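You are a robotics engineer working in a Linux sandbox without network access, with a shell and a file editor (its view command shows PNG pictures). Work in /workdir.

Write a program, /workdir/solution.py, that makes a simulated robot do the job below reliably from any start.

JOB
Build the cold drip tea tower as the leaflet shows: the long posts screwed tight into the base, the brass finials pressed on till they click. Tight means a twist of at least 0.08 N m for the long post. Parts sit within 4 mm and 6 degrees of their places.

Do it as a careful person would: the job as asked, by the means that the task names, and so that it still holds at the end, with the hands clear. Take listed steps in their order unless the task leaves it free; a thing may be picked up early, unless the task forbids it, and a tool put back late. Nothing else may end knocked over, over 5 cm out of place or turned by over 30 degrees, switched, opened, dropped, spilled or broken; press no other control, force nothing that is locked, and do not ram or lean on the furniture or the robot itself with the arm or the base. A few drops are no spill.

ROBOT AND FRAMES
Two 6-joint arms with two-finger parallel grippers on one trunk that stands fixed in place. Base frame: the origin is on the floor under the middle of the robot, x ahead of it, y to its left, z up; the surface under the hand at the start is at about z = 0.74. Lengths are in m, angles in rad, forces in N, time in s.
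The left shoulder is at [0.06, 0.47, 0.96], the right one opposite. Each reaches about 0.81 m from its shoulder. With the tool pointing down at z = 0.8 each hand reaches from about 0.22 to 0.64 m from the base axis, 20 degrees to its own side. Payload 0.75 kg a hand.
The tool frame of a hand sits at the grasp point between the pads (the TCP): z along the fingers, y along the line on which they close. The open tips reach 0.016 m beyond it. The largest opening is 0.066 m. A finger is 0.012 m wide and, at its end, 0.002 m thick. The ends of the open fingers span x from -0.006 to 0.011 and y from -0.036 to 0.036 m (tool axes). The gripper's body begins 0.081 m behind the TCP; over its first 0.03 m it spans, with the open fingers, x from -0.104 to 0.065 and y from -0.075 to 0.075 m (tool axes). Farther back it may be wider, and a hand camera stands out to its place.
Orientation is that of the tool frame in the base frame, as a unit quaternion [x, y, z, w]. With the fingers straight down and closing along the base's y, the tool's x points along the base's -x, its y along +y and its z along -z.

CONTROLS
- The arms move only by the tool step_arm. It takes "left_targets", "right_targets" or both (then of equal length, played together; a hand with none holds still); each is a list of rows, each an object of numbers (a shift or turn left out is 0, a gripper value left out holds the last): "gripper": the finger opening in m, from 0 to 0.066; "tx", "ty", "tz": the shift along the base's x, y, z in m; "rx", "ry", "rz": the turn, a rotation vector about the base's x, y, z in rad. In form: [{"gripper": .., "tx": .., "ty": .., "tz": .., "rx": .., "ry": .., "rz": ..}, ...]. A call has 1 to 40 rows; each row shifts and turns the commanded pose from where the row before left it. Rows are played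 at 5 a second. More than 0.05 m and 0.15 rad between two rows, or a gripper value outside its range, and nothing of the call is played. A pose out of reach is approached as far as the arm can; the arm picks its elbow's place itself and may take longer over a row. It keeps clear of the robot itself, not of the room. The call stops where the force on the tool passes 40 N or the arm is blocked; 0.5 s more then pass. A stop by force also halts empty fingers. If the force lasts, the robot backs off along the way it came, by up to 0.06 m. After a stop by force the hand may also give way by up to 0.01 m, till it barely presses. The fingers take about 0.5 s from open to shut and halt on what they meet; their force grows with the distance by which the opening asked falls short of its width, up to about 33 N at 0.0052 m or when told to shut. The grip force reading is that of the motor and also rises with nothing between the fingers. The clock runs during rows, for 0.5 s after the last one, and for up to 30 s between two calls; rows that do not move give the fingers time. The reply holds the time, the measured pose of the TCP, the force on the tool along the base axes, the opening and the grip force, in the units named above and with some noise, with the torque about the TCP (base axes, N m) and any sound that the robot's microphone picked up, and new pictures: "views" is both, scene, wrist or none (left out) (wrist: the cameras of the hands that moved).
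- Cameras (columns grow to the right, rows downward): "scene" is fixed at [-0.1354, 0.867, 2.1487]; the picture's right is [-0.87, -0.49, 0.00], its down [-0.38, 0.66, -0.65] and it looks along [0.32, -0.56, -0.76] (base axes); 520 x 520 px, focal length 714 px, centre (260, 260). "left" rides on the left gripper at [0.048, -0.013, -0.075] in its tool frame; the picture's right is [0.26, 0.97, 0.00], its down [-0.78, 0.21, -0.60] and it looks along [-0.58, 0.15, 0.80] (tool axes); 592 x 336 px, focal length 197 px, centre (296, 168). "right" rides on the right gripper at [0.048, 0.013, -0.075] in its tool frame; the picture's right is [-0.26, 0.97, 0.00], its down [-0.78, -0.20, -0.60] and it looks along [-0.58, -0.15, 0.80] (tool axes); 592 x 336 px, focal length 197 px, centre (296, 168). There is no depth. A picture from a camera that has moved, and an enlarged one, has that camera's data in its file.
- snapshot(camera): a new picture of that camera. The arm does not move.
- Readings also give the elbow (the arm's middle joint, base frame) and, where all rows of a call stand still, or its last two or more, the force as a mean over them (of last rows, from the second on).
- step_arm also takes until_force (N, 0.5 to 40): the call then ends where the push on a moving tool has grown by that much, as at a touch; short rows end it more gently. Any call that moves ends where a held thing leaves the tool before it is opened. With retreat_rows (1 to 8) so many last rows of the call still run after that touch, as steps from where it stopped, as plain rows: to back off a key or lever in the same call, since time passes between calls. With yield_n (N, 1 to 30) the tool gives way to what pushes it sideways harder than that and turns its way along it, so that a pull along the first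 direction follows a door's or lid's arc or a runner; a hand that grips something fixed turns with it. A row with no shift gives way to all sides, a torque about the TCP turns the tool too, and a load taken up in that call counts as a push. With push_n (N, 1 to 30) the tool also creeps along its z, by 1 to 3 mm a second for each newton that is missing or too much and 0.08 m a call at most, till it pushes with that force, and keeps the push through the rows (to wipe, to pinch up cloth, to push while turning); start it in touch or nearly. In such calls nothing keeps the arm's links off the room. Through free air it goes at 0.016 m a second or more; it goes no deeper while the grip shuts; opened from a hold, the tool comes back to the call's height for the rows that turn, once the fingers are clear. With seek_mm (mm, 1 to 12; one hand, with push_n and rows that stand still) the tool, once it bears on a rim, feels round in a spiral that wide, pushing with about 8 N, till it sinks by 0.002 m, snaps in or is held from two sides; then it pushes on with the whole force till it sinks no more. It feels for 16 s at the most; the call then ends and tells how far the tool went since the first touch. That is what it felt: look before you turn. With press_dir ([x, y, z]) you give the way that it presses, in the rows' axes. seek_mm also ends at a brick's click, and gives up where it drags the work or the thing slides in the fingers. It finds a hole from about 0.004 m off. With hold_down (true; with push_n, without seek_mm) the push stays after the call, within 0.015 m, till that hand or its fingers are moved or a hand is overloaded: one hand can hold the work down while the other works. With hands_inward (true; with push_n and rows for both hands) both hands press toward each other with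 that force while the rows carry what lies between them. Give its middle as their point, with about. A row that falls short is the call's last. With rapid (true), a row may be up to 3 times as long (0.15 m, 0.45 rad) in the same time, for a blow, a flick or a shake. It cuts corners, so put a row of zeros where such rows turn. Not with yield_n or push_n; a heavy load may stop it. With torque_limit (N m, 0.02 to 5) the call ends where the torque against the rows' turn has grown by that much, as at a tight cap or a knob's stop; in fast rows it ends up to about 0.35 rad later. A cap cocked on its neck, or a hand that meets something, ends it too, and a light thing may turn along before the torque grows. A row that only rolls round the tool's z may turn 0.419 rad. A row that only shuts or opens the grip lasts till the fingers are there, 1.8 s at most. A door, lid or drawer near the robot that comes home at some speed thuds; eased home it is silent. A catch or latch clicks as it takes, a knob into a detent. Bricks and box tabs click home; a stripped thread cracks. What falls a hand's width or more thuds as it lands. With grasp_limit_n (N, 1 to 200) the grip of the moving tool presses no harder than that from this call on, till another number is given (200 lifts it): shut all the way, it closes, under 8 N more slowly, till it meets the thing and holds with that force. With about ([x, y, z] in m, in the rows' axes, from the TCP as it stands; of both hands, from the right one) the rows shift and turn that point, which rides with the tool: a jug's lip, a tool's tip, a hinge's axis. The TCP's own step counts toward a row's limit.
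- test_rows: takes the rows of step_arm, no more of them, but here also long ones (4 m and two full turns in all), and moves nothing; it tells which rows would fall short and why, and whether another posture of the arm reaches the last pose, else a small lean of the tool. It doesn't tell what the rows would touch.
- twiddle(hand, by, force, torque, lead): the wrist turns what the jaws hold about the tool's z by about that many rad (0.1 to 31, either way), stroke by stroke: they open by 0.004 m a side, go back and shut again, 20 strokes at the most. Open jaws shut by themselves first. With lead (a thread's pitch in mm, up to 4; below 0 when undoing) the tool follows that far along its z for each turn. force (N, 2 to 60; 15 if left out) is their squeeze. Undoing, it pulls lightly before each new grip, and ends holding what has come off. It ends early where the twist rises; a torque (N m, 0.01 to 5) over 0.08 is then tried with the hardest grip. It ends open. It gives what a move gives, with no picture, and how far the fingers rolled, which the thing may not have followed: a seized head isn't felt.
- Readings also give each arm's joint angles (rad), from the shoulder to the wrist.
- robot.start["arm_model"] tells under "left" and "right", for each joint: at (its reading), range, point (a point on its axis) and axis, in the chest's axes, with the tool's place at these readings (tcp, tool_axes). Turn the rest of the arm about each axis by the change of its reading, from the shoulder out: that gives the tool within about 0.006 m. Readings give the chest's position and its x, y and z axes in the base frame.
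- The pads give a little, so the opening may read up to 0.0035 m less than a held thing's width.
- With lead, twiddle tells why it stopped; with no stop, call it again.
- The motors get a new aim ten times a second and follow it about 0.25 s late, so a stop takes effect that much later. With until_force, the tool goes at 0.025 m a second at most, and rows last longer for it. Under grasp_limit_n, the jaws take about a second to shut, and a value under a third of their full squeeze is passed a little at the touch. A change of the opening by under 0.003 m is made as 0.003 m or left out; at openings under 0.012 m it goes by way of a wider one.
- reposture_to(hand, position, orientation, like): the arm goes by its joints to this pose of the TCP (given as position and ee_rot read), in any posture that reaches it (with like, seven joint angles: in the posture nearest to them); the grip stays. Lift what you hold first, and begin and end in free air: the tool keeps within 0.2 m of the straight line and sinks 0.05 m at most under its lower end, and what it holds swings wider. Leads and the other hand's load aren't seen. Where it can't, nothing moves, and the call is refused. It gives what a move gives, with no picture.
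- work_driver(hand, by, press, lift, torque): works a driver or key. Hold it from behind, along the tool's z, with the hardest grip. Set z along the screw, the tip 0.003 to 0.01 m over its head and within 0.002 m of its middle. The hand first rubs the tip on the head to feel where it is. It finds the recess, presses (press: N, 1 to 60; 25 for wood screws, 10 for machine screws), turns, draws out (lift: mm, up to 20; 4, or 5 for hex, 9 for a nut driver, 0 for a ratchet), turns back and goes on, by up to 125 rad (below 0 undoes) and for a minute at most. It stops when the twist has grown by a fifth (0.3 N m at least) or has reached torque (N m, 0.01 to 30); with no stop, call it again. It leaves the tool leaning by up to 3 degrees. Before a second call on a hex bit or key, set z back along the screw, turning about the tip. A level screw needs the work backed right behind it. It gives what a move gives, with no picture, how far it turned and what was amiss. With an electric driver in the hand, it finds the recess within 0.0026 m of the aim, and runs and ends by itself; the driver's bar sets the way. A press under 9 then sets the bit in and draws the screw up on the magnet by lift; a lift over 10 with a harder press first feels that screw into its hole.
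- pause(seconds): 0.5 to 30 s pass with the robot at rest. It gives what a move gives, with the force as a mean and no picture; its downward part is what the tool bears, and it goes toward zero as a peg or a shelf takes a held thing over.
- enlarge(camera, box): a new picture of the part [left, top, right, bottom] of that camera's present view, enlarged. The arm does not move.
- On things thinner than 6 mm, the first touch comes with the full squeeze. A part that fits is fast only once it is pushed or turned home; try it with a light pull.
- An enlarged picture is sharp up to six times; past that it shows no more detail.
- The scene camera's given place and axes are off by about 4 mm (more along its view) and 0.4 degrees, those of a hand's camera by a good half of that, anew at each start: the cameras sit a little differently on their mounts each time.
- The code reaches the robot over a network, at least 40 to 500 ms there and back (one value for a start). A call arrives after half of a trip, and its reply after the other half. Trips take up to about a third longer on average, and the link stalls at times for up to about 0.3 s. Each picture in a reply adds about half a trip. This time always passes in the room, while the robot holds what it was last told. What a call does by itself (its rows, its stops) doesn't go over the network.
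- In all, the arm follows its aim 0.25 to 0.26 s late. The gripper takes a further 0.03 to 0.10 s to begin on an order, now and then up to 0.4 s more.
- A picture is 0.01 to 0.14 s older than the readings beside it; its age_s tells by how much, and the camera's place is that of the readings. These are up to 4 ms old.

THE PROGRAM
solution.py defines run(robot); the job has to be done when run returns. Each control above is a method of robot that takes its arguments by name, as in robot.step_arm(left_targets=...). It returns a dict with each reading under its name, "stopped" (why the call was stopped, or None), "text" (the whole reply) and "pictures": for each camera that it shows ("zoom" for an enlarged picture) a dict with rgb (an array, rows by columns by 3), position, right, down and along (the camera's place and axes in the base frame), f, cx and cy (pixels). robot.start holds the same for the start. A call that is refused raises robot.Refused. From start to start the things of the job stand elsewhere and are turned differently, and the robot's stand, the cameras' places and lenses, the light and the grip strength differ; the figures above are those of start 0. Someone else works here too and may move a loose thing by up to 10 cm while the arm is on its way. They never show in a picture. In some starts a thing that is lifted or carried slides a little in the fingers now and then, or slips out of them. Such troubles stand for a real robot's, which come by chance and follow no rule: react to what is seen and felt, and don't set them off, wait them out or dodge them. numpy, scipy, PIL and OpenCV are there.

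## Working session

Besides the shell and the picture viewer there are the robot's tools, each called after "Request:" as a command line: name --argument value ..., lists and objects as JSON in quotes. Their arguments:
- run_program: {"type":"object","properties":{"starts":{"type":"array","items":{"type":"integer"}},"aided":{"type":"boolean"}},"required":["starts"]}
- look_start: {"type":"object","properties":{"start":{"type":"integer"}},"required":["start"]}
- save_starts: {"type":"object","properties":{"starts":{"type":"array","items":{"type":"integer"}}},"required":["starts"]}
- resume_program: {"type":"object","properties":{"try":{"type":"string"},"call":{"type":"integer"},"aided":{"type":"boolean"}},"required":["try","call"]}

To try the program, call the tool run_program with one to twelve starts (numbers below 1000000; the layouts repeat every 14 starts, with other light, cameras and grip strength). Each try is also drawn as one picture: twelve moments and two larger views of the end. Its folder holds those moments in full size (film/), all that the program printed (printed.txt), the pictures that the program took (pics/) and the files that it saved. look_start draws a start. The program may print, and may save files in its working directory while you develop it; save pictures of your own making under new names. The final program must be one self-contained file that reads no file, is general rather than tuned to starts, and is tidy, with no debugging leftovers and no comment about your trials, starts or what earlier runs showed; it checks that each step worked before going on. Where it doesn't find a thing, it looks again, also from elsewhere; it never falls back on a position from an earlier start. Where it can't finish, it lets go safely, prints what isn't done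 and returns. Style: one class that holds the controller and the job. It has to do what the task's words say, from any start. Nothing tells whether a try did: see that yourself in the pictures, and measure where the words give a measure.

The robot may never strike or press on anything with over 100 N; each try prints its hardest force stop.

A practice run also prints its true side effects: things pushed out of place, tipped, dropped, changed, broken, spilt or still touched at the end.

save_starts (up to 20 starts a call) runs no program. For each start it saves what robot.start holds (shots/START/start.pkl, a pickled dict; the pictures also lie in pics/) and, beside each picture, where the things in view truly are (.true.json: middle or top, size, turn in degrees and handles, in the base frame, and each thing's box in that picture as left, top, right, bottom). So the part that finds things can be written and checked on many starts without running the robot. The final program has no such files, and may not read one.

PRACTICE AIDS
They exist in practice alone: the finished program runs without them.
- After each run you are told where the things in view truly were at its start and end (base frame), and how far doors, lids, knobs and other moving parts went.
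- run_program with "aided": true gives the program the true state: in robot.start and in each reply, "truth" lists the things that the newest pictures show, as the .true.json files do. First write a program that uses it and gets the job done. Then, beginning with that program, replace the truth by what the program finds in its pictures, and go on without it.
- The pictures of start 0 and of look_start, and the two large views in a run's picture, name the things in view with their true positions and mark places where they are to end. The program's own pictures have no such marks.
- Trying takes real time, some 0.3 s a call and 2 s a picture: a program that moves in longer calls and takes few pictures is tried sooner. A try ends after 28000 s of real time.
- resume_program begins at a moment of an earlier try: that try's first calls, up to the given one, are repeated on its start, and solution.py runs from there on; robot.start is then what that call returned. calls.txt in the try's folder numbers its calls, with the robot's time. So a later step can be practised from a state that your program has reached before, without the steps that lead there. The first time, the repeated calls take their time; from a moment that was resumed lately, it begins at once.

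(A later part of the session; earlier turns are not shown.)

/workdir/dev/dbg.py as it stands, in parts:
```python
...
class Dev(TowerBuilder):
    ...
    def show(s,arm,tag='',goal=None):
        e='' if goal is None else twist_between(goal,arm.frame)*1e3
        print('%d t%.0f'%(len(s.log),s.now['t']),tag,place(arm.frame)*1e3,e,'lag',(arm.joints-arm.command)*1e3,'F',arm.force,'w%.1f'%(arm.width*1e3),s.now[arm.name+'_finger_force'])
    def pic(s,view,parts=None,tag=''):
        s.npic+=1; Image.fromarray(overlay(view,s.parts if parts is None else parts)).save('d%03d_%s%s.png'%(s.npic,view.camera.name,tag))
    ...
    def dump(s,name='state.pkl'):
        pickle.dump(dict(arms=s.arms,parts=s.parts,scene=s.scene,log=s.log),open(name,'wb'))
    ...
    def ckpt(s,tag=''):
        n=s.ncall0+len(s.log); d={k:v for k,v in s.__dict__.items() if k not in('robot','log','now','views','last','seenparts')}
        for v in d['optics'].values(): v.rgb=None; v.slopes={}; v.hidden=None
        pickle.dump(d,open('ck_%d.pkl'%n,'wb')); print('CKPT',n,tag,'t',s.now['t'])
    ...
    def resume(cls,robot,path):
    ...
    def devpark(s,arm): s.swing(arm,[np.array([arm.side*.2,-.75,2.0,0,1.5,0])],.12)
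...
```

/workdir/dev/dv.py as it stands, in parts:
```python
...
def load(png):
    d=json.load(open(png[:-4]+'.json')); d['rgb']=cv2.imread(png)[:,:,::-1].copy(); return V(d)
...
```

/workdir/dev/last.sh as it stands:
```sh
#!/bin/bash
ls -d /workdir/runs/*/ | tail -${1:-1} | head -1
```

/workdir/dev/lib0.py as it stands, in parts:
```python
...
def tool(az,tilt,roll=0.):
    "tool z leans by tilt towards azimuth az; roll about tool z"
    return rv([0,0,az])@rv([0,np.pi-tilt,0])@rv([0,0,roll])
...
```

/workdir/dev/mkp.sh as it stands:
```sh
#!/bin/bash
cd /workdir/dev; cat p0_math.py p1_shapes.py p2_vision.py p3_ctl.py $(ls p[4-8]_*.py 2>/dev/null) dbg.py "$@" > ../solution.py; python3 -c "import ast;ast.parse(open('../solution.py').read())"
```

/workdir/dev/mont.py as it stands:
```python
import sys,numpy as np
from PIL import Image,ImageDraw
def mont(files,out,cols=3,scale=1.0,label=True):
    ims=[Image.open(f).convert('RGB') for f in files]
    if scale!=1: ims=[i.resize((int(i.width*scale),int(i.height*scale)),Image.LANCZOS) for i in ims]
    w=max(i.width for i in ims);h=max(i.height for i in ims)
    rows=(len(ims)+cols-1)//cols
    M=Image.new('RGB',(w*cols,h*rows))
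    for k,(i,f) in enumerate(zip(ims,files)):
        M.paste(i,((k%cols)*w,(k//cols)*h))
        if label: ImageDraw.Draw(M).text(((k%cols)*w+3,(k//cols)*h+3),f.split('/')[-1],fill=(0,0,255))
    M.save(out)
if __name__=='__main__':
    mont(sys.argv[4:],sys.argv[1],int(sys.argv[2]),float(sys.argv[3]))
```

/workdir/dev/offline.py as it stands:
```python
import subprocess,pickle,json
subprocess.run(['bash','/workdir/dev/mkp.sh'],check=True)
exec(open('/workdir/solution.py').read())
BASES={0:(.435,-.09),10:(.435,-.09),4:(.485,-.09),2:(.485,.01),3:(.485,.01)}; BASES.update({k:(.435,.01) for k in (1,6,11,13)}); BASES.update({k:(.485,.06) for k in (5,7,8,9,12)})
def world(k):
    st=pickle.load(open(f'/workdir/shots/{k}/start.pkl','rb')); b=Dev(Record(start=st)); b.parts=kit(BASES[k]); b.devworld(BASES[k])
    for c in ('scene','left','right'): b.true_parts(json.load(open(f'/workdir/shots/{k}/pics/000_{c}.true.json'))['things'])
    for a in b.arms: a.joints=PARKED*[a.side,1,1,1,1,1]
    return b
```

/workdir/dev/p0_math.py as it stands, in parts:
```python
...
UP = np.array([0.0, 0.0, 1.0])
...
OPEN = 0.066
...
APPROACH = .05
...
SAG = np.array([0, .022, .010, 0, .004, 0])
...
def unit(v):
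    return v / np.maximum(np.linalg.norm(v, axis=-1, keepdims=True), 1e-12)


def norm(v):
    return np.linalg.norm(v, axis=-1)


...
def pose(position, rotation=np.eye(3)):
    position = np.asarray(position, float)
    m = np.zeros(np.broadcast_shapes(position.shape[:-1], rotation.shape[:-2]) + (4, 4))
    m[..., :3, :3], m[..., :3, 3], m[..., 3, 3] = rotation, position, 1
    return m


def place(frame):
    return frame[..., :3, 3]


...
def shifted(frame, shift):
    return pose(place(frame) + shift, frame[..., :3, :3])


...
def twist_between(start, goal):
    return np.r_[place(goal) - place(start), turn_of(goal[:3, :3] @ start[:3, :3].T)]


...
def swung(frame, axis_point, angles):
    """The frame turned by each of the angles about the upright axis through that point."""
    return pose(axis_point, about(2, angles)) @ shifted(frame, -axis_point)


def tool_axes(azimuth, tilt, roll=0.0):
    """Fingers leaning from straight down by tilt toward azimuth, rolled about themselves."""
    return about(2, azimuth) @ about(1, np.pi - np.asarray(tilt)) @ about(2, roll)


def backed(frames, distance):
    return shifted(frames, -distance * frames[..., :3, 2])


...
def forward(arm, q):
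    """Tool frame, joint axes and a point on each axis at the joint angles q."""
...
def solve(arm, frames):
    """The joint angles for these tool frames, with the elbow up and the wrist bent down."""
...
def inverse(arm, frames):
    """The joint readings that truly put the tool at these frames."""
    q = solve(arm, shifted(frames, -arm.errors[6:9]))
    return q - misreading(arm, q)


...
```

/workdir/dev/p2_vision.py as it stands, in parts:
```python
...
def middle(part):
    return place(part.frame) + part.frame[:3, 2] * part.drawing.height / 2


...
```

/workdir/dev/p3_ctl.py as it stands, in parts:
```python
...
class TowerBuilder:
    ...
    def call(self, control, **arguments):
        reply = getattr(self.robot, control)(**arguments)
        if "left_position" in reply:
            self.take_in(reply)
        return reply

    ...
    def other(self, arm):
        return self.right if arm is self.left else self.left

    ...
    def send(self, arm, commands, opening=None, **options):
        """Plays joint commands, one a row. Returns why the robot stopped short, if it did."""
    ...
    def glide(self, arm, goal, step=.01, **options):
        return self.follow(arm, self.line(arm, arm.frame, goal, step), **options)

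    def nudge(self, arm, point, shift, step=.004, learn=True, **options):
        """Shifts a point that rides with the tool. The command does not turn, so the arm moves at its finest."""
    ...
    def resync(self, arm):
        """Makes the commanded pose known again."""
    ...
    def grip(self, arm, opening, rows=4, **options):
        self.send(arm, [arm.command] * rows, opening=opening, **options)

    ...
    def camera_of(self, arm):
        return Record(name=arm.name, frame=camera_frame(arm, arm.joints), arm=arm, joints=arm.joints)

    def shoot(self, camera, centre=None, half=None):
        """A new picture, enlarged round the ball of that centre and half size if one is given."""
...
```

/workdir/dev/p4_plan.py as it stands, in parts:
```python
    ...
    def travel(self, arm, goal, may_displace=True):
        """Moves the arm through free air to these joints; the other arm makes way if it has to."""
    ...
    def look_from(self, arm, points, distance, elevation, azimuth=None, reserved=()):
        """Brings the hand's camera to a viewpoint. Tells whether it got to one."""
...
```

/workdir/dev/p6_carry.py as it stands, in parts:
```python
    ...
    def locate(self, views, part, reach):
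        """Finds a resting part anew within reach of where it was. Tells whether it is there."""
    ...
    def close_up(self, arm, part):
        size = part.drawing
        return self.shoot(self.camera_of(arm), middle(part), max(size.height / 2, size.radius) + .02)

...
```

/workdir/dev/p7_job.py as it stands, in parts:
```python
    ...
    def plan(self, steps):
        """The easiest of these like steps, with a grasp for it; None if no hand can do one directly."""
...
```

```bash
cd /workdir; head -c 7000 runs/019_start6/printed.txt | cut -c1-170; cd runs/019_start6; ls; python3 ../../dev/mont.py /tmp/m1.png 3 0.8 d007* d008* d009*
```

```text
== long post right cost 0.7 tilt 0.72 cpu 1.0 t 85.5
   47 t115 long post 115 0.95 [  1.7  -2.8 -15.2 -28.   -6.6   0. ] F [-0.4  0.1  0.6]
   50 t117 long post 114 0.97 [-0.1  2.3  3.3  3.7 -1.   0. ] F [-4.2 -2.2 -1.5]
   53 t118 long post 116 0.98 [ 0.9 -0.5 -0.1  6.8 -4.8  0. ] F [-3.3 -4.2  0.5]
   56 t120 long post 116 0.99 [-0.4  0.8  0.2  7.6 -2.4  0. ] F [-3.1 -0.7  0.4]
   57 t122 long post 116 0.99 [-0.] F [-6.  -4.9  2.2]
stroke 3.141592653589793 0.06 [-5.5 -8.6  3.3] [ 3.  -4.1  0.4  2.6  4.6 -4.2]
stroke 4.71238898038469 0.06 [-4.1 -7.5  1. ] [  4.   -4.4  -1.4  -5.7   9.5 -11.7]
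stroke 6.283185307179586 0.09 [-4.3 -8.4  2.6] [  7.8  -8.5  -0.3  -4.8   4.7 -15.5]
stroke 7.853981633974483 0.13 [-5.1 -9.2  3.1] [  8.3  -9.6  -0.2  -4.9   5.5 -21.7]
stroke 9.42477796076938 0.11 [ -3.8 -10.4   2. ] [ 10.  -10.6   0.3  -6.3   2.4 -28.2]
stroke 10.995574287564276 0.14 [ -2.9 -10.    2.1] [ 12.1 -13.6  -0.1  -7.4   6.6 -29.4]
stroke 12.566370614359172 0.05 [-2.1 -7.6  0.8] [ 11.9 -12.1  -0.9  -3.9   1.7 -29.8]
stroke 14.137166941154069 0.14 [-3.4 -9.8  1.8] [ 10.5 -11.3  -0.9  -3.1   6.8 -28.3]
stroke 15.707963267948966 0.12 [-2.1 -8.7  1. ] [ 11.6 -12.4   0.2  -4.3  -0.5 -35. ]
stroke 17.27875959474386 0.06 [-2.3 -8.5 -0.4] [ 11.2 -11.9  -1.3  -3.4   2.3 -32. ]
stroke 18.84955592153876 0.11 [-1.4 -8.5  0.5] [ 13.  -13.2  -0.9   0.4   2.6 -30.8]
stroke 20.420352248333657 0.16 [-1.5 -8.5  1. ] [ 12.4 -12.8  -0.2  -2.9   1.6 -33.7]
stroke 21.991148575128555 0.09 [-2.9 -8.5  0.9] [ 12.5 -13.3  -0.5  -4.2   3.2 -30. ]
stroke 23.561944901923454 0.1 [-1.  -8.   1.9] [ 12.5 -14.2  -0.6  -5.6   2.9 -32.3]
stroke 25.132741228718352 0.05 [ 1.5 -5.8  0.2] [ 15.9 -15.2   0.2  -3.7  -2.  -42.4]
   truth  long post [([0.497, -0.002, 0.838], 121.0, 0, [0.759, 0.917])] est mid [501.3  10.  838. ] z0 759.0 lean [0. 0.]
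   truth  base [([0.431, 0.002, 0.761], -94.0, 0, [0.75, 0.772])] est mid [435.3  10.2 761.1] z0 750.1 lean [0.9 1.8]
CKPT 107 long post t 271.6
== long post right cost 0.7 tilt 0.64 cpu 0.6 t 271.6
   121 t298 long post 108 0.97 [ -1.   -4.5 -19.1 -34.7   5.9   0. ] F [-2.2 -3.5  0. ]
   124 t300 long post 103 0.97 [ 0.5  0.2  0.6 -2.8  2.3  0. ] F [-2.3 -3.9 -0.3]
   127 t302 long post 110 0.96 [ 2.9 -2.4  0.8 -5.7  6.7  0. ] F [0.3 0.4 1.2]
   130 t303 long post 107 0.98 [-1.7  1.7  0.3  7.  -6.6  0. ] F [-4.  -3.8  0.2]
   133 t304 long post 109 0.99 [ 0.  -2.6  0.5 14.7 -4.9  0. ] F [-3.3 -3.1 -0.6]
   136 t306 long post 106 0.99 [ -1.4  -0.8  -1.7  24.5 -16.5   0. ] F [-2.8 -3.1 -1.1]
   139 t307 long post 106 1.00 [ -0.2   1.3   2.4  28.6 -19.7   0. ] F [ 3.2  3.1 -1.1]
   142 t308 long post 108 0.99 [ -0.6  -0.2  -1.4  26.4 -18.    0. ] F [-1.2 -2.4 -1. ]
   143 t310 long post 108 0.99 [0.5] F [ 0.2 -1.8  4.2]
stroke 3.141592653589793 0.09 [-3.3 -7.4  1.3] [ 1.  -1.4 -0.   2.8  3.7 -3.7]
stroke 4.71238898038469 0.05 [-3.3 -8.2  1.8] [  1.   -1.9  -0.   -0.1   4.7 -11. ]
stroke 6.283185307179586 0.07 [-3.1 -8.6  1.9] [ 0.6 -1.4 -0.4  0.9  3.4 -8.6]
stroke 7.853981633974483 0.07 [ -5.5 -10.3   2.9] [ 0.3 -0.9 -0.9 -5.3  5.8 -8.6]
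stroke 9.42477796076938 0.07 [ -4.4 -10.6   3. ] [-0.  -1.2 -0.1 -2.4  7.6 -3.1]
stroke 10.995574287564276 0.05 [-2.2 -6.8 -0.1] [-0.8 -1.6 -0.4  2.8  5.  -7.9]
stroke 12.566370614359172 0.1 [-4.6 -9.  -0.2] [-0.8 -1.1 -1.2 -4.9  2.1 -8.2]
stroke 14.137166941154069 0.11 [-4.  -8.7  1.3] [ 0.1 -1.2  0.6 -4.2  3.3 -5.8]
stroke 15.707963267948966 0.07 [-4.2 -9.2  1.8] [-0.1 -0.6  0.   1.3  0.7 -8. ]
stroke 17.27875959474386 0.05 [-3.2 -8.3  0.2] [-1.4 -0.7 -1.5 -0.4  5.3 -4.9]
stroke 18.84955592153876 0.07 [-3.4 -6.5  1.9] [-1.  -0.5  0.4 -0.6  5.5 -2.1]
stroke 20.420352248333657 0.06 [-4.  -7.3  2.5] [-1.  -1.3 -0.7 -2.5  7.4 -2.5]
stroke 21.991148575128555 0.04 [-4.5 -9.6  2.1] [-1.3 -0.5 -1.5 -5.8  7.1 -2.1]
stroke 23.561944901923454 0.06 [-3.4 -8.7  2.3] [-0.5 -0.3  0.1 -5.3  5.4 -1.2]
stroke 25.132741228718352 0.1 [-1.8 -5.9 -0.3] [-0.4 -0.3 -0.7 -0.   0.8 -4.5]
   truth  long post [([0.399, 0.062, 0.838], 126.0, 0, [0.759, 0.917])] est mid [402.1  61.6 838. ] z0 759.0 lean [0. 0.]
   truth  base [([0.428, 0.003, 0.761], -93.0, 0, [0.75, 0.772])] est mid [431.6   2.6 761. ] z0 750.0 lean [4.1 4.8]
CKPT 193 long post t 459.3
== long post right cost 0.6 tilt 0.56 cpu 0.4 t 459.3
   208 t501 long post 107 0.94 [ -2.8  -1.1 -20.8 -21.2  16.5   0. ] F [ 1.7  2.3 -2.4]
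   211 t503 long post 101 0.96 [ 0.  -0.7 -1.5 -4.   2.3  0. ] F [-2.8 -2.7 -0.5]
   214 t504 long post 101 0.98 [  1.6   1.5   1.9 -13.5   5.4   0. ] F [-0.4 -0.5  0. ]
   217 t506 long post 102 0.96 [-0.2  0.1 -0.5 -2.6 -2.4  0. ] F [-1.9 -2.1  0.6]
   218 t508 long post 102 0.96 [0.2] F [-0.6 -2.9  8.1]
stroke 4.537856055185256 0.06 [-4.2 -7.2  2. ] [ 0.6 -2.7 -0.3 -4.8  6.4 -0.5]
stroke 7.15584993317675 0.06 [-4.2 -7.5  1.5] [ 1.  -2.8 -0.7 -0.1 12.3 -8.1]
stroke 9.773843811168245 0.05 [-4.2 -8.9  3.2] [ 0.8 -3.2 -1.  -4.1  8.4 -7.5]
stroke 12.39183768915974 0.09 [-4.8 -9.   3.2] [ 0.7 -3.1 -0.8 -4.9 10.6 -8.1]
stroke 15.009831567151235 0.07 [ -5.4 -10.    2.9] [ 0.7 -3.5 -1.1 -7.7 15.8 -8.2]
stroke 17.62782544514273 0.1 [-4.4 -8.9  2.2] [ 0.5 -2.7 -1.5 -3.5 10.5 -6. ]
stroke 20.245819323134224 0.05 [-4.8 -9.1  2.7] [  1.1  -3.1  -1.2 -11.2  10.8  -5.7]
stroke 22.86381320112572 0.07 [ -4.5 -10.9   3.2] [ 0.7 -3.5 -1.1 -7.6 11.7 -9. ]
stroke 25.481807079117214 0.18 [-5.1 -9.6  2.5] [  1.3  -4.5  -2.2 -16.9  14.5  -2.8]
   truth  long post [([0.391, -0.053, 0.838], 89.0, 0, [0.759, 0.917])] est mid [392.4 -52.  838. ] z0 759.0 lean [0. 0.]
   truth  base [([0.427, 0.002, 0.761], -94.0, 0, [0.75, 0.772])] est mid [428.8   3.  761. ] z0 750.0 lean [1.8 0.2]
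CKPT 250 long post t 630.9
== flask right cost 1.5 tilt 0.40 cpu 0.4 t 630.9
   266 t675 flask 70 0.89 [ -0.5  -2.  -13.8  11.6  -6.1   0. ] F [1.2 0.  0.5]
   269 t677 flask 78 0.82 [ 1.   0.3  1.3  7.4  2.4 -0. ] F [0.  0.1 0.1]
   272 t679 flask 82 0.83 [ 0.9  1.2  0.3 17.7 -8.7  0. ] F [-2.8 -3.7 -0.8]
   275 t680 flask 77 0.83 [ -0.3   0.8   0.7  20.9 -10.9   0. ] F [-3.5 -4.2 -0.4]
   276 t682 flask 77 0.83 [1.2] F [-3.9 -3.9  1.4]
   truth  flask [([0.429, 0.002, 0.813], 40.0, 0, [0.768, 0.858])] est mid [427.7   1.8 813. ] z0 768.0 lean [0. 0.]
   truth  base [([0.427, 0.002, 0.761], -94.0, 0, [0.75, 0.772])] est mid [427.7   1.8 760.7] z0 749.7 lean [ 0.  -1.2]
CKPT 280 flask t 686.0
== shelf left cost 0.7 tilt 0.72 cpu 0.6 t 686.0
  [256 step_arm] stopped in row 8 (left hand): the force on the tool passed its limit at 42 N (the readings are from after the stop); the commanded pose is now the measur
  [257 step_arm] None ['stops so far: 1, the hardest at 42 N']
  [258 step_arm] None ['stops so far: 1, the hardest at 42 N']
  [259 step_arm] None ['stops so far: 1, the hardest at 42 N']
Traceback (most re
calls.txt
ck_107.pkl
ck_193.pkl
ck_250.pkl
ck_280.pkl
ck_289.pkl
d001_rightlongpost.png
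d002_leftlongpost.png
d003_rightlongpost.png
d004_leftlongpost.png
d005_rightlongpost.png
d006_leftlongpost.png
d007_rightflask.png
d008_leftflask.png
d009_leftfail.png
d010_rightfail.png
d011_leftfail.png
film
film.png
pics
printed.txt
solution.py
```

View /tmp/m1.png

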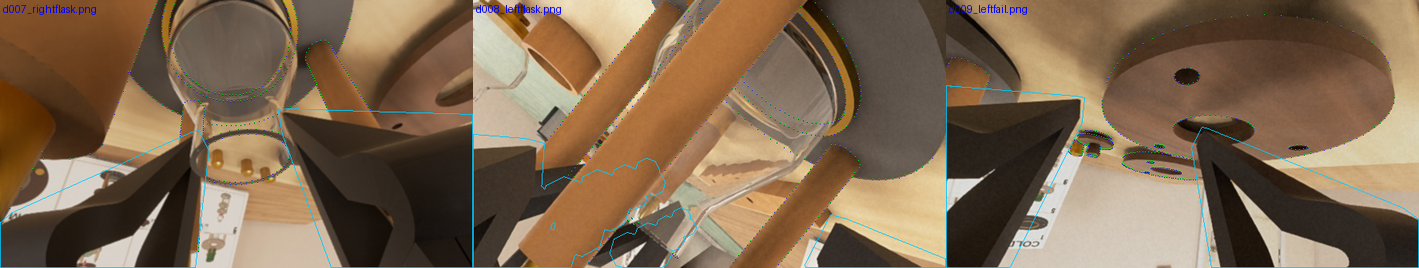

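View /workdir/runs/019_start6/film.png

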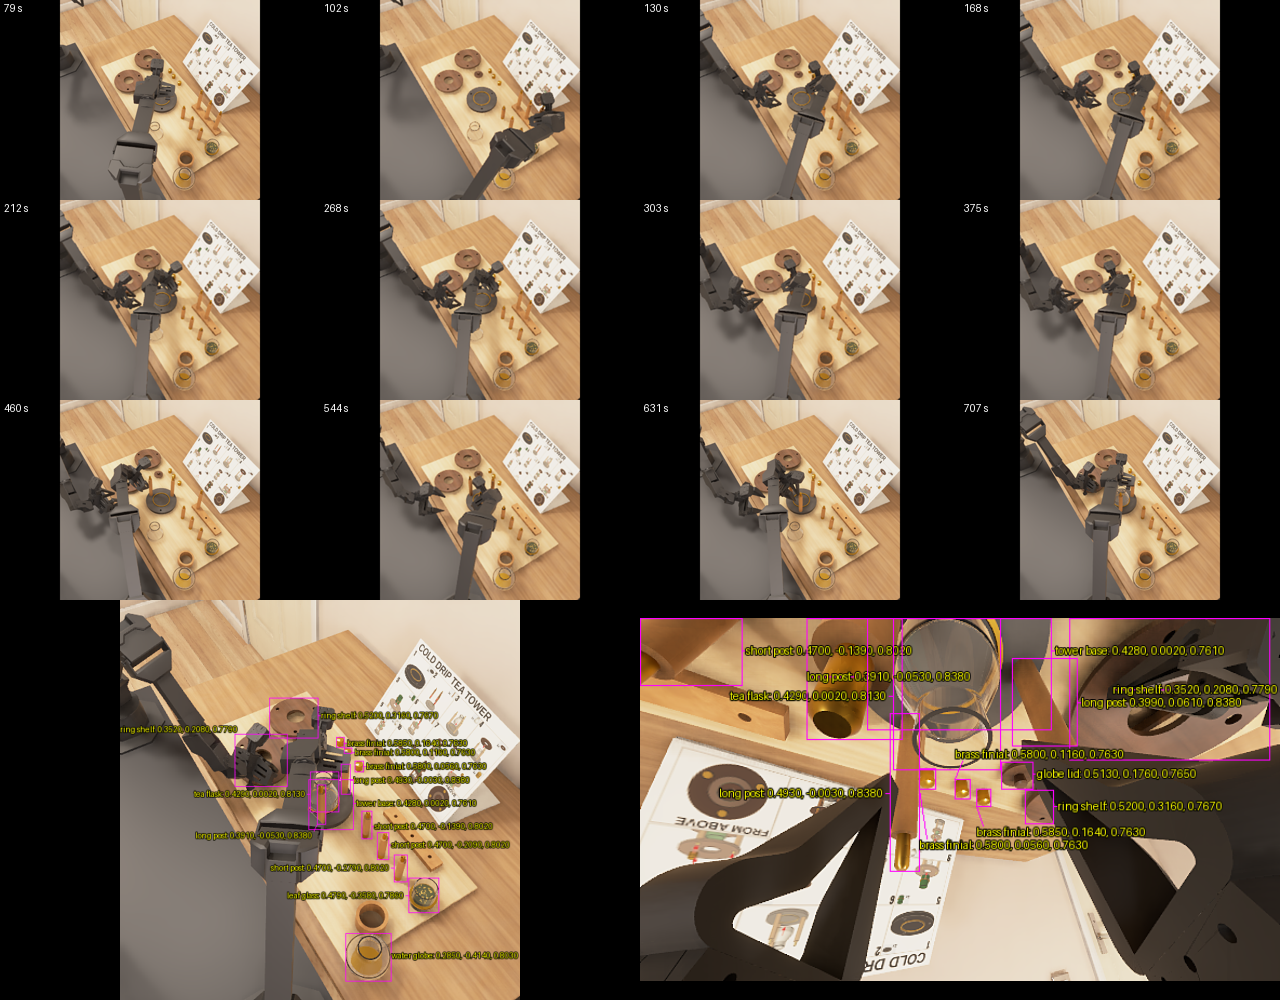

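```bash
cd /workdir/dev; cat > e11.py <<'E'
def run(robot):
    b=Dev.resume(robot,'/workdir/runs/019_start6/ck_280.pkl')
    g,step=b.plan([b.todo[0]]); arm=g.arm; part=g.part; w=b.other(arm); print(g.tool[:3].round(3).tolist())
    b.travel(arm,inverse(arm,backed(part.frame@g.tool,APPROACH))); b.resync(arm); b.grip(arm,OPEN,rows=1)
    F=part.frame; print(b.locate([b.close_up(arm,part)],part,.008),twist_between(F,part.frame)*1e3); T=part.frame@g.tool
    print(b.look_from(w,[place(T)+.01*UP,middle(part)+.01*UP],.25,.6,None,inverse(arm,np.array([T]))))
    b.ckpt()
    for back in (.035,.025,.017,.01,.004):
        b.nudge(arm,place(arm.frame),place(backed(T,back))-place(arm.frame)); b.show(arm,'back %.3f'%back,backed(T,back))
        if back in(.025,.01,.004): b.pic(b.shoot(b.camera_of(w),place(T),.05),[part]); b.pic(b.shoot(b.camera_of(arm),place(T),.05),[part])
        if norm(arm.force)>15: break
E
bash mkp.sh e11.py; tail -12 ../runs/019_start6/calls.txt | cut -c1-300
```

```text
278 686.0 s step_arm
279 686.2 s snapshot
280 686.4 s snapshot
281 695.4 s step_arm
282 696.2 s reposture_to
283 697.0 s step_arm
284 697.1 s enlarge
285 698.8 s step_arm
286 700.8 s step_arm
287 703.0 s step_arm
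288 705.3 s step_arm
289 706.5 s step_arm
```

Request:
resume_program --try "019_start6" --call 280 --aided true

```text
start 6: the program ran to its end; ended at 708 s after 10 calls; force stops 0; side effects: dt shelf1 is still touched; picture: runs/020_start6/film.png
truly, at the start (base frame, m): ring shelf middle [0.52, 0.315, 0.767], turned -90.0 degrees; ring shelf middle [0.34, 0.215, 0.767], turned -90.0 degrees; short post middle [0.47, -0.14, 0.802], turned -90.0 degrees; short post middle [0.47, -0.21, 0.802], turned -90.0 degrees; short post middle [0.47, -0.28, 0.802], turned -90.0 degrees; tea flask middle [0.298, -0.155, 0.795], turned -57.0 degrees; leaf glass middle [0.479, -0.359, 0.786], turned 92.0 degrees; water globe middle [0.285, -0.414, 0.803], turned 63.0 degrees; globe lid middle [0.513, 0.175, 0.765], turned 132.0 degrees; long post middle [0.565, -0.14, 0.836], turned 90.0 degrees; brass finial middle [0.585, 0.163, 0.763], turned 53.0 degrees; long post middle [0.565, -0.21, 0.836], turned 90.0 degrees; brass finial middle [0.58, 0.115, 0.763], turned 90.0 degrees; long post middle [0.565, -0.28, 0.836], turned 90.0 degrees; brass finial middle [0.58, 0.055, 0.763], turned 90.0 degrees; wiper cage middle [0.47, -0.8, 0.775], turned -90.0 degrees
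truly, at the end (base frame, m): ring shelf middle [0.52, 0.316, 0.767], turned -90.0 degrees; ring shelf middle [0.34, 0.216, 0.767], turned -90.0 degrees; short post middle [0.47, -0.139, 0.802], turned -90.0 degrees; short post middle [0.47, -0.209, 0.802], turned -90.0 degrees; short post middle [0.47, -0.279, 0.802], turned -90.0 degrees; tea flask middle [0.429, 0.002, 0.813], turned 40.0 degrees; leaf glass middle [0.479, -0.358, 0.786], turned 92.0 degrees; water globe middle [0.285, -0.414, 0.803], turned 63.0 degrees; globe lid middle [0.513, 0.176, 0.765], turned 132.0 degrees; long post middle [0.391, -0.053, 0.838], turned 89.0 degrees; brass finial middle [0.585, 0.164, 0.763], turned 53.0 degrees; long post middle [0.399, 0.061, 0.838], turned 126.0 degrees; brass finial middle [0.58, 0.116, 0.763], turned 90.0 degrees; long post middle [0.493, -0.003, 0.838], turned 121.0 degrees; brass finial middle [0.58, 0.056, 0.763], turned 90.0 degrees; tower base middle [0.428, 0.002, 0.761], turned -94.0 degrees
[[-0.706, -0.342, 0.62, 0.016], [-0.257, 0.94, 0.226, -0.053], [-0.659, 0.0, -0.752, 0.008]]
True [-0.   0.9  0.5  2.8  2.4 -2.5]
True
CKPT 285  t 703.5
6 t705 back 0.035 [335.3 152.7 796.9] [  0.8  -2.6   0.2 -33.7  -0.8  -3.9] lag [-4.   6.4 -1.8 -4.6 -3.3  6. ] F [ 0.6 -1.4  1.1] w65.9 0.0
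7 t706 back 0.025 [338.7 155.2 791.8] [ -2.   -2.4   2.7 -34.6  -6.5 -11. ] lag [-12.4  -0.6   0.3  -2.4   1.3   5.5] F [-2.8 -0.5  6.2] w65.9 0.0
10 t708 back 0.017 [341.6 154.1 791. ] [ -4.   -5.3   7.8 -28.3 -21.8 -29.1] lag [-33.2 -14.5  -1.9  -0.9  21.9  14.3] F [-9.9  2.1 21.9] w65.9 0.1
```

```bash
cd /workdir; cd $(bash dev/last.sh); python3 ../../dev/mont.py /tmp/m1.png 2 0.9 d00*
```

```text
(no output)
```

View /tmp/m1.png

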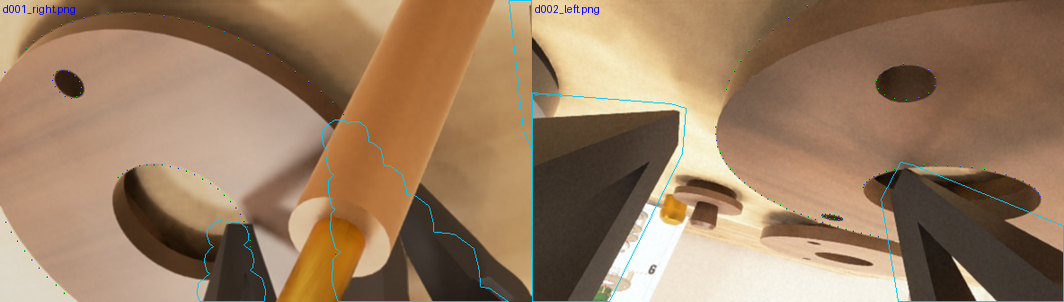

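```bash
cd /workdir
cd dev; cat > e12.py <<'E'
def run(robot):
    b=Dev(robot); arm=b.right; rng=np.random.default_rng(1); D=[]
    for a in b.arms: b.resync(a)
    b.devpark(b.left); b.devpark(arm)
    P=np.array([.42,-.05,1.0])
    def rec(tag,want=None): D.append((tag,arm.joints,arm.command,arm.sag.copy(),want,arm.frame,b.now['t']))
    def goto(q):
        f=forward(arm,q)[0]; b.call('reposture_to',hand=arm.name,position=place(f).tolist(),orientation=Rotation.from_matrix(f[:3,:3]).as_quat().tolist(),like=np.insert(arm.sign*q,2,0).tolist()); arm.command=q
    T=pose(P,tool_axes(np.radians(50),.65)); t=b.now['t']; goto(inverse(arm,T)-SAG); print('reposture took',b.now['t']-t)
    A=lambda a0,a1:inverse(arm,swung(T,P,np.linspace(a0,a1,13)[1:]))-SAG
    b.send(arm,A(0,.78)); rec('hi')
    for k in range(5):
        b.send(arm,A(.78,-.78)); rec('lo'); b.send(arm,A(-.78,.78)); rec('hi')
    for az in (100,50,10):
        T=pose(P,tool_axes(np.radians(az),.65)); goto(inverse(arm,shifted(T,.02*UP))-SAG); arm.sag=SAG.copy(); b.glide(arm,T); rec('start')
        for k in range(10):
            s=rng.normal(0,.0015,3)*[1,1,.6]; b.nudge(arm,place(arm.frame)-.068*UP,s); rec('nudge',s)
        v=.012*UP+.012*np.cross(UP,unit((P-arm.shoulder)*[1,1,0]))
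        for k in range(7):
            s=rng.normal(0,.0015,3)*[1,1,.6]; c=forward(arm,arm.command)[0]
            b.send(arm,solve(arm,shifted(c,np.array([v+s,v+s,.5*v+s,.2*v+s,s,s])))); rec('loop',s)
    pickle.dump((arm,D),open('D.pkl','wb'))
E
bash mkp.sh e12.py
```

```text
(no output)
```

Request:
run_program --starts '[0,2,3,4]' --aided true

```text
start 0: the program ran to its end; ended at 124 s after 73 calls; force stops 0; side effects: none; picture: runs/021_start0/film.png
truly, at the start (base frame, m): ring shelf middle [0.52, 0.215, 0.767], turned -90.0 degrees; ring shelf middle [0.34, 0.115, 0.767], turned -90.0 degrees; short post middle [0.47, -0.24, 0.802], turned -90.0 degrees; short post middle [0.47, -0.31, 0.802], turned -90.0 degrees; short post middle [0.47, -0.38, 0.802], turned -90.0 degrees; tea flask middle [0.469, -0.464, 0.795], turned -35.0 degrees; leaf glass middle [0.328, -0.265, 0.786], turned -173.0 degrees; water globe middle [0.35, -0.44, 0.817], turned -90.0 degrees; globe lid middle [0.595, 0.084, 0.765], turned 177.0 degrees; long post middle [0.565, -0.24, 0.836], turned 90.0 degrees; brass finial middle [0.473, 0.082, 0.763], turned -36.0 degrees; long post middle [0.565, -0.31, 0.836], turned 90.0 degrees; brass finial middle [0.406, 0.268, 0.763], turned -88.0 degrees; long post middle [0.565, -0.38, 0.836], turned 90.0 degrees; brass finial middle [0.287, -0.035, 0.763], turned 145.0 degrees; tower base middle [0.435, -0.09, 0.761], turned -90.0 degrees
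truly, at the end (base frame, m): ring shelf middle [0.52, 0.215, 0.767], turned -90.0 degrees; ring shelf middle [0.34, 0.115, 0.767], turned -90.0 degrees; short post middle [0.47, -0.24, 0.802], turned -90.0 degrees; short post middle [0.47, -0.31, 0.802], turned -90.0 degrees; tea flask middle [0.469, -0.464, 0.795], turned -35.0 degrees; leaf glass middle [0.328, -0.265, 0.786], turned -173.0 degrees; water globe middle [0.35, -0.44, 0.817], turned -90.0 degrees; globe lid middle [0.595, 0.084, 0.765], turned 177.0 degrees; long post middle [0.565, -0.24, 0.836], turned 90.0 degrees; brass finial middle [0.473, 0.082, 0.763], turned -36.0 degrees; long post middle [0.565, -0.31, 0.836], turned 90.0 degrees; brass finial middle [0.406, 0.268, 0.763], turned -88.0 degrees; long post middle [0.565, -0.38, 0.836], turned 90.0 degrees; brass finial middle [0.287, -0.035, 0.763], turned 145.0 degrees; tower base middle [0.435, -0.09, 0.761], turned -90.0 degrees; drip tower board middle [0.435, -0.09, 0.765], turned -90.0 degrees
reposture took 2.0

start 2: the program ran to its end; ended at 120 s after 73 calls; force stops 0; side effects: none; picture: runs/021_start2/film.png
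truly, at the start (base frame, m): ring shelf middle [0.57, 0.315, 0.767], turned -90.0 degrees; ring shelf middle [0.39, 0.215, 0.767], turned -90.0 degrees; short post middle [0.52, -0.14, 0.802], turned -90.0 degrees; short post middle [0.52, -0.21, 0.802], turned -90.0 degrees; short post middle [0.52, -0.28, 0.802], turned -90.0 degrees; tea flask middle [0.358, -0.16, 0.795], turned -166.0 degrees; leaf glass middle [0.517, -0.36, 0.786], turned 86.0 degrees; water globe middle [0.344, -0.413, 0.803], turned -109.0 degrees; globe lid middle [0.625, -0.03, 0.765], turned -90.0 degrees; long post middle [0.615, -0.14, 0.836], turned 90.0 degrees; brass finial middle [0.35, 0.053, 0.763], turned 49.0 degrees; long post middle [0.615, -0.21, 0.836], turned 90.0 degrees; brass finial middle [0.666, 0.165, 0.763], turned 161.0 degrees; long post middle [0.615, -0.28, 0.836], turned 90.0 degrees; brass finial middle [0.51, 0.148, 0.763], turned -174.0 degrees; tower base middle [0.485, 0.01, 0.761], turned -90.0 degrees
truly, at the end (base frame, m): ring shelf middle [0.57, 0.315, 0.767], turned -90.0 degrees; ring shelf middle [0.39, 0.215, 0.767], turned -90.0 degrees; short post middle [0.52, -0.14, 0.802], turned -90.0 degrees; short post middle [0.52, -0.21, 0.802], turned -90.0 degrees; short post middle [0.52, -0.28, 0.802], turned -90.0 degrees; tea flask middle [0.358, -0.16, 0.795], turned -166.0 degrees; leaf glass middle [0.517, -0.36, 0.786], turned 86.0 degrees; water globe middle [0.344, -0.413, 0.803], turned -109.0 degrees; globe lid middle [0.625, -0.03, 0.765], turned -90.0 degrees; long post middle [0.615, -0.14, 0.836], turned 90.0 degrees; brass finial middle [0.35, 0.053, 0.763], turned 49.0 degrees; long post middle [0.615, -0.21, 0.836], turned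 90.0 degrees; brass finial middle [0.666, 0.165, 0.763], turned 161.0 degrees; long post middle [0.615, -0.28, 0.836], turned 90.0 degrees; brass finial middle [0.51, 0.148, 0.763], turned -174.0 degrees; tower base middle [0.485, 0.01, 0.761], turned -90.0 degrees
reposture took 1.9000000000000004

start 3: the program ran to its end; ended at 119 s after 73 calls; force stops 0; side effects: none; picture: runs/021_start3/film.png
truly, at the start (base frame, m): ring shelf middle [0.57, 0.315, 0.767], turned -90.0 degrees; ring shelf middle [0.39, 0.215, 0.767], turned -90.0 degrees; short post middle [0.52, -0.14, 0.802], turned -90.0 degrees; short post middle [0.52, -0.21, 0.802], turned -90.0 degrees; short post middle [0.52, -0.28, 0.802], turned -90.0 degrees; tea flask middle [0.335, -0.013, 0.795], turned -65.0 degrees; leaf glass middle [0.583, -0.387, 0.786], turned 34.0 degrees; water globe middle [0.423, -0.21, 0.813], turned -170.0 degrees; globe lid middle [0.625, -0.03, 0.765], turned -90.0 degrees; long post middle [0.615, -0.14, 0.836], turned 90.0 degrees; brass finial middle [0.443, 0.329, 0.763], turned 5.0 degrees; long post middle [0.615, -0.21, 0.836], turned 90.0 degrees; brass finial middle [0.549, 0.145, 0.763], turned 26.0 degrees; long post middle [0.615, -0.28, 0.836], turned 90.0 degrees; brass finial middle [0.369, 0.089, 0.763], turned -168.0 degrees; tower base middle [0.485, 0.01, 0.761], turned -90.0 degrees
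truly, at the end (base frame, m): ring shelf middle [0.57, 0.315, 0.767], turned -90.0 degrees; ring shelf middle [0.39, 0.215, 0.767], turned -90.0 degrees; short post middle [0.52, -0.14, 0.802], turned -90.0 degrees; short post middle [0.52, -0.21, 0.802], turned -90.0 degrees; short post middle [0.52, -0.28, 0.802], turned -90.0 degrees; tea flask middle [0.335, -0.013, 0.795], turned -65.0 degrees; leaf glass middle [0.583, -0.387, 0.786], turned 34.0 degrees; water globe middle [0.423, -0.21, 0.813], turned -170.0 degrees; globe lid middle [0.625, -0.03, 0.765], turned -90.0 degrees; long post middle [0.615, -0.14, 0.836], turned 90.0 degrees; brass finial middle [0.443, 0.329, 0.763], turned 5.0 degrees; long post middle [0.615, -0.21, 0.836], turned 90.0 degrees; brass finial middle [0.549, 0.145, 0.763], turned 26.0 degrees; long post middle [0.615, -0.28, 0.836], turned 90.0 degrees; brass finial middle [0.369, 0.089, 0.763], turned -168.0 degrees; tower base middle [0.485, 0.01, 0.761], turned -90.0 degrees
reposture took 2.0

start 4: the program ran to its end; ended at 146 s after 73 calls; force stops 0; side effects: none; picture: runs/021_start4/film.png
truly, at the start (base frame, m): ring shelf middle [0.57, 0.215, 0.767], turned -90.0 degrees; ring shelf middle [0.39, 0.115, 0.767], turned -90.0 degrees; short post middle [0.52, -0.24, 0.802], turned -90.0 degrees; short post middle [0.52, -0.31, 0.802], turned -90.0 degrees; short post middle [0.52, -0.38, 0.802], turned -90.0 degrees; tea flask middle [0.335, -0.141, 0.795], turned 163.0 degrees; leaf glass middle [0.44, -0.354, 0.786], turned 24.0 degrees; water globe middle [0.328, -0.466, 0.813], turned 81.0 degrees; globe lid middle [0.538, 0.078, 0.765], turned -56.0 degrees; long post middle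 [0.615, -0.24, 0.836], turned 90.0 degrees; brass finial middle [0.656, 0.104, 0.763], turned -57.0 degrees; long post middle [0.615, -0.31, 0.836], turned 90.0 degrees; brass finial middle [0.359, -0.019, 0.763], turned 45.0 degrees; long post middle [0.615, -0.38, 0.836], turned 90.0 degrees; brass finial middle [0.656, -0.34, 0.763], turned 95.0 degrees; tower base middle [0.485, -0.09, 0.761], turned -90.0 degrees
truly, at the end (base frame, m): ring shelf middle [0.57, 0.215, 0.767], turned -90.0 degrees; ring shelf middle [0.39, 0.115, 0.767], turned -90.0 degrees; short post middle [0.52, -0.24, 0.802], turned -90.0 degrees; short post middle [0.52, -0.31, 0.802], turned -90.0 degrees; short post middle [0.52, -0.38, 0.802], turned -90.0 degrees; tea flask middle [0.335, -0.141, 0.795], turned 163.0 degrees; leaf glass middle [0.44, -0.354, 0.786], turned 24.0 degrees; water globe middle [0.328, -0.466, 0.813], turned 81.0 degrees; globe lid middle [0.538, 0.078, 0.765], turned -56.0 degrees; long post middle [0.615, -0.24, 0.836], turned 90.0 degrees; brass finial middle [0.656, 0.104, 0.763], turned -57.0 degrees; long post middle [0.615, -0.31, 0.836], turned 90.0 degrees; brass finial middle [0.359, -0.019, 0.763], turned 45.0 degrees; long post middle [0.615, -0.38, 0.836], turned 90.0 degrees; brass finial middle [0.656, -0.34, 0.763], turned 95.0 degrees; tower base middle [0.485, -0.09, 0.761], turned -90.0 degrees
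reposture took 2.200000000000001
```

```bash
cd /workdir; ls -lt --time-style=full-iso runs/02[1-4]*/D.pkl
```

```text
-rw-r--r-- 1 agent agent 33378 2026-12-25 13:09:23.097740701 +0000 runs/021_start4/D.pkl
-rw-r--r-- 1 agent agent 33378 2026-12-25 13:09:11.371918077 +0000 runs/021_start2/D.pkl
-rw-r--r-- 1 agent agent 33378 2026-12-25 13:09:09.284085555 +0000 runs/021_start3/D.pkl
-rw-r--r-- 1 agent agent 33378 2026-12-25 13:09:08.107917958 +0000 runs/021_start0/D.pkl
```

```bash
cd /workdir; cd dev; cat > a8.py <<'E'
exec(open('/workdir/dev/offline.py').read())
for s in (0,2,3,4):
    arm,D=pickle.load(open(f'/workdir/runs/021_start{s}/D.pkl','rb')); print('start',s)
    for tag in ('hi','lo'):
        if s in(0,2): print(tag,*[str((d[1]-d[2])*1e3) for d in D if d[0]==tag],sep='\n   ')
    tip=lambda d:place(d[5])-.068*UP
    for tag in ('nudge','loop'):
        E=[]
        for a,b in zip(D,D[1:]):
            if b[0]==tag:
                pt=np.linalg.inv(a[5])@np.r_[tip(a),1]; E.append((b[5]@pt)[:3]-tip(a)-b[4])
        E=np.array(E).reshape(3,-1,3)*1e3
        if tag=='loop': E=E[:,1:]
        print(tag,'rms',*np.sqrt((E**2).mean(1)).round(2),'max',np.abs(E).max((0,1)))
E
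python3 a8.py
```

```text
start 0
hi
   [ 6.1  2.3 28.4 -6.7 -9.3  4.5]
   [ 4.5  5.7 23.8 -6.8 -4.1  1.6]
   [ 6.9  8.3 14.4 -4.4 -3.1  4.5]
   [  5.3   6.8  18.7 -11.3  -5.1  10.3]
   [ 4.8  9.4 13.8 -8.6  0.2  8.6]
   [  7.3   7.6  17.  -11.6  -1.5  13.2]
lo
   [-4.9  7.4 13.2  8.1 -0.8 -3.6]
   [-2.3  5.2 24.5  2.1 -6.8 -3.2]
   [-4.2  5.6 22.8  6.4 -8.4 -3.8]
   [-3.5  7.5 18.2  7.5 -2.7 -2.2]
   [-7.2  3.6 21.9  9.2 -5.4 -7.7]
nudge rms [1.4 0.8 1.4] [0.6 0.3 1.2] [0.6 1.4 1.7] max [2.2 2.2 4.4]
loop rms [0.7 0.7 3.5] [0.9 0.7 2.8] [1.3 1.  2.1] max [2.4 1.9 6.9]
start 2
hi
   [ 3.8  4.  28.2 -4.3 -9.1  4. ]
   [  4.8   6.8  21.  -10.4  -5.    8.1]
   [  3.6   8.9  16.3 -11.3   1.9  11.4]
   [ 3.8  5.8 21.3 -9.6 -1.8  8.5]
   [ 2.1  5.4 25.  -5.4 -5.7  1.6]
   [ 4.3  5.6 26.3 -5.3 -8.7  4.6]
lo
   [-6.6  4.4 22.5 10.4 -5.7 -9.1]
   [-3.9  8.1 18.4  9.4 -0.7 -9.6]
   [ -5.6   2.   28.9   8.1 -11.9  -8.8]
   [-3.8  3.2 24.7  8.7 -4.9 -7.7]
   [ -7.1  11.1  13.9  12.2  -1.2 -16.2]
nudge rms [0.6 0.7 0.8] [0.5 0.9 0.9] [0.9 0.8 1. ] max [1.9 1.7 2.5]
loop rms [0.3 0.7 2.5] [0.8 0.9 1.9] [0.6 0.4 1.6] max [1.7 1.5 4.8]
start 3
nudge rms [0.7 0.6 0.5] [0.6 0.7 0.9] [0.5 0.5 1.1] max [1.6 1.4 1.9]
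loop rms [0.7 0.5 3.6] [0.4 0.6 1.7] [0.5 0.6 2.8] max [1.3 1.2 6.5]
start 4
nudge rms [0.7 0.5 0.7] [0.5 0.4 0.9] [0.8 0.5 0.7] max [2.  1.  1.6]
loop rms [0.3 0.7 3.9] [0.5 0.3 2.4] [0.6 0.6 2. ] max [1.1 1.2 7.5]
```

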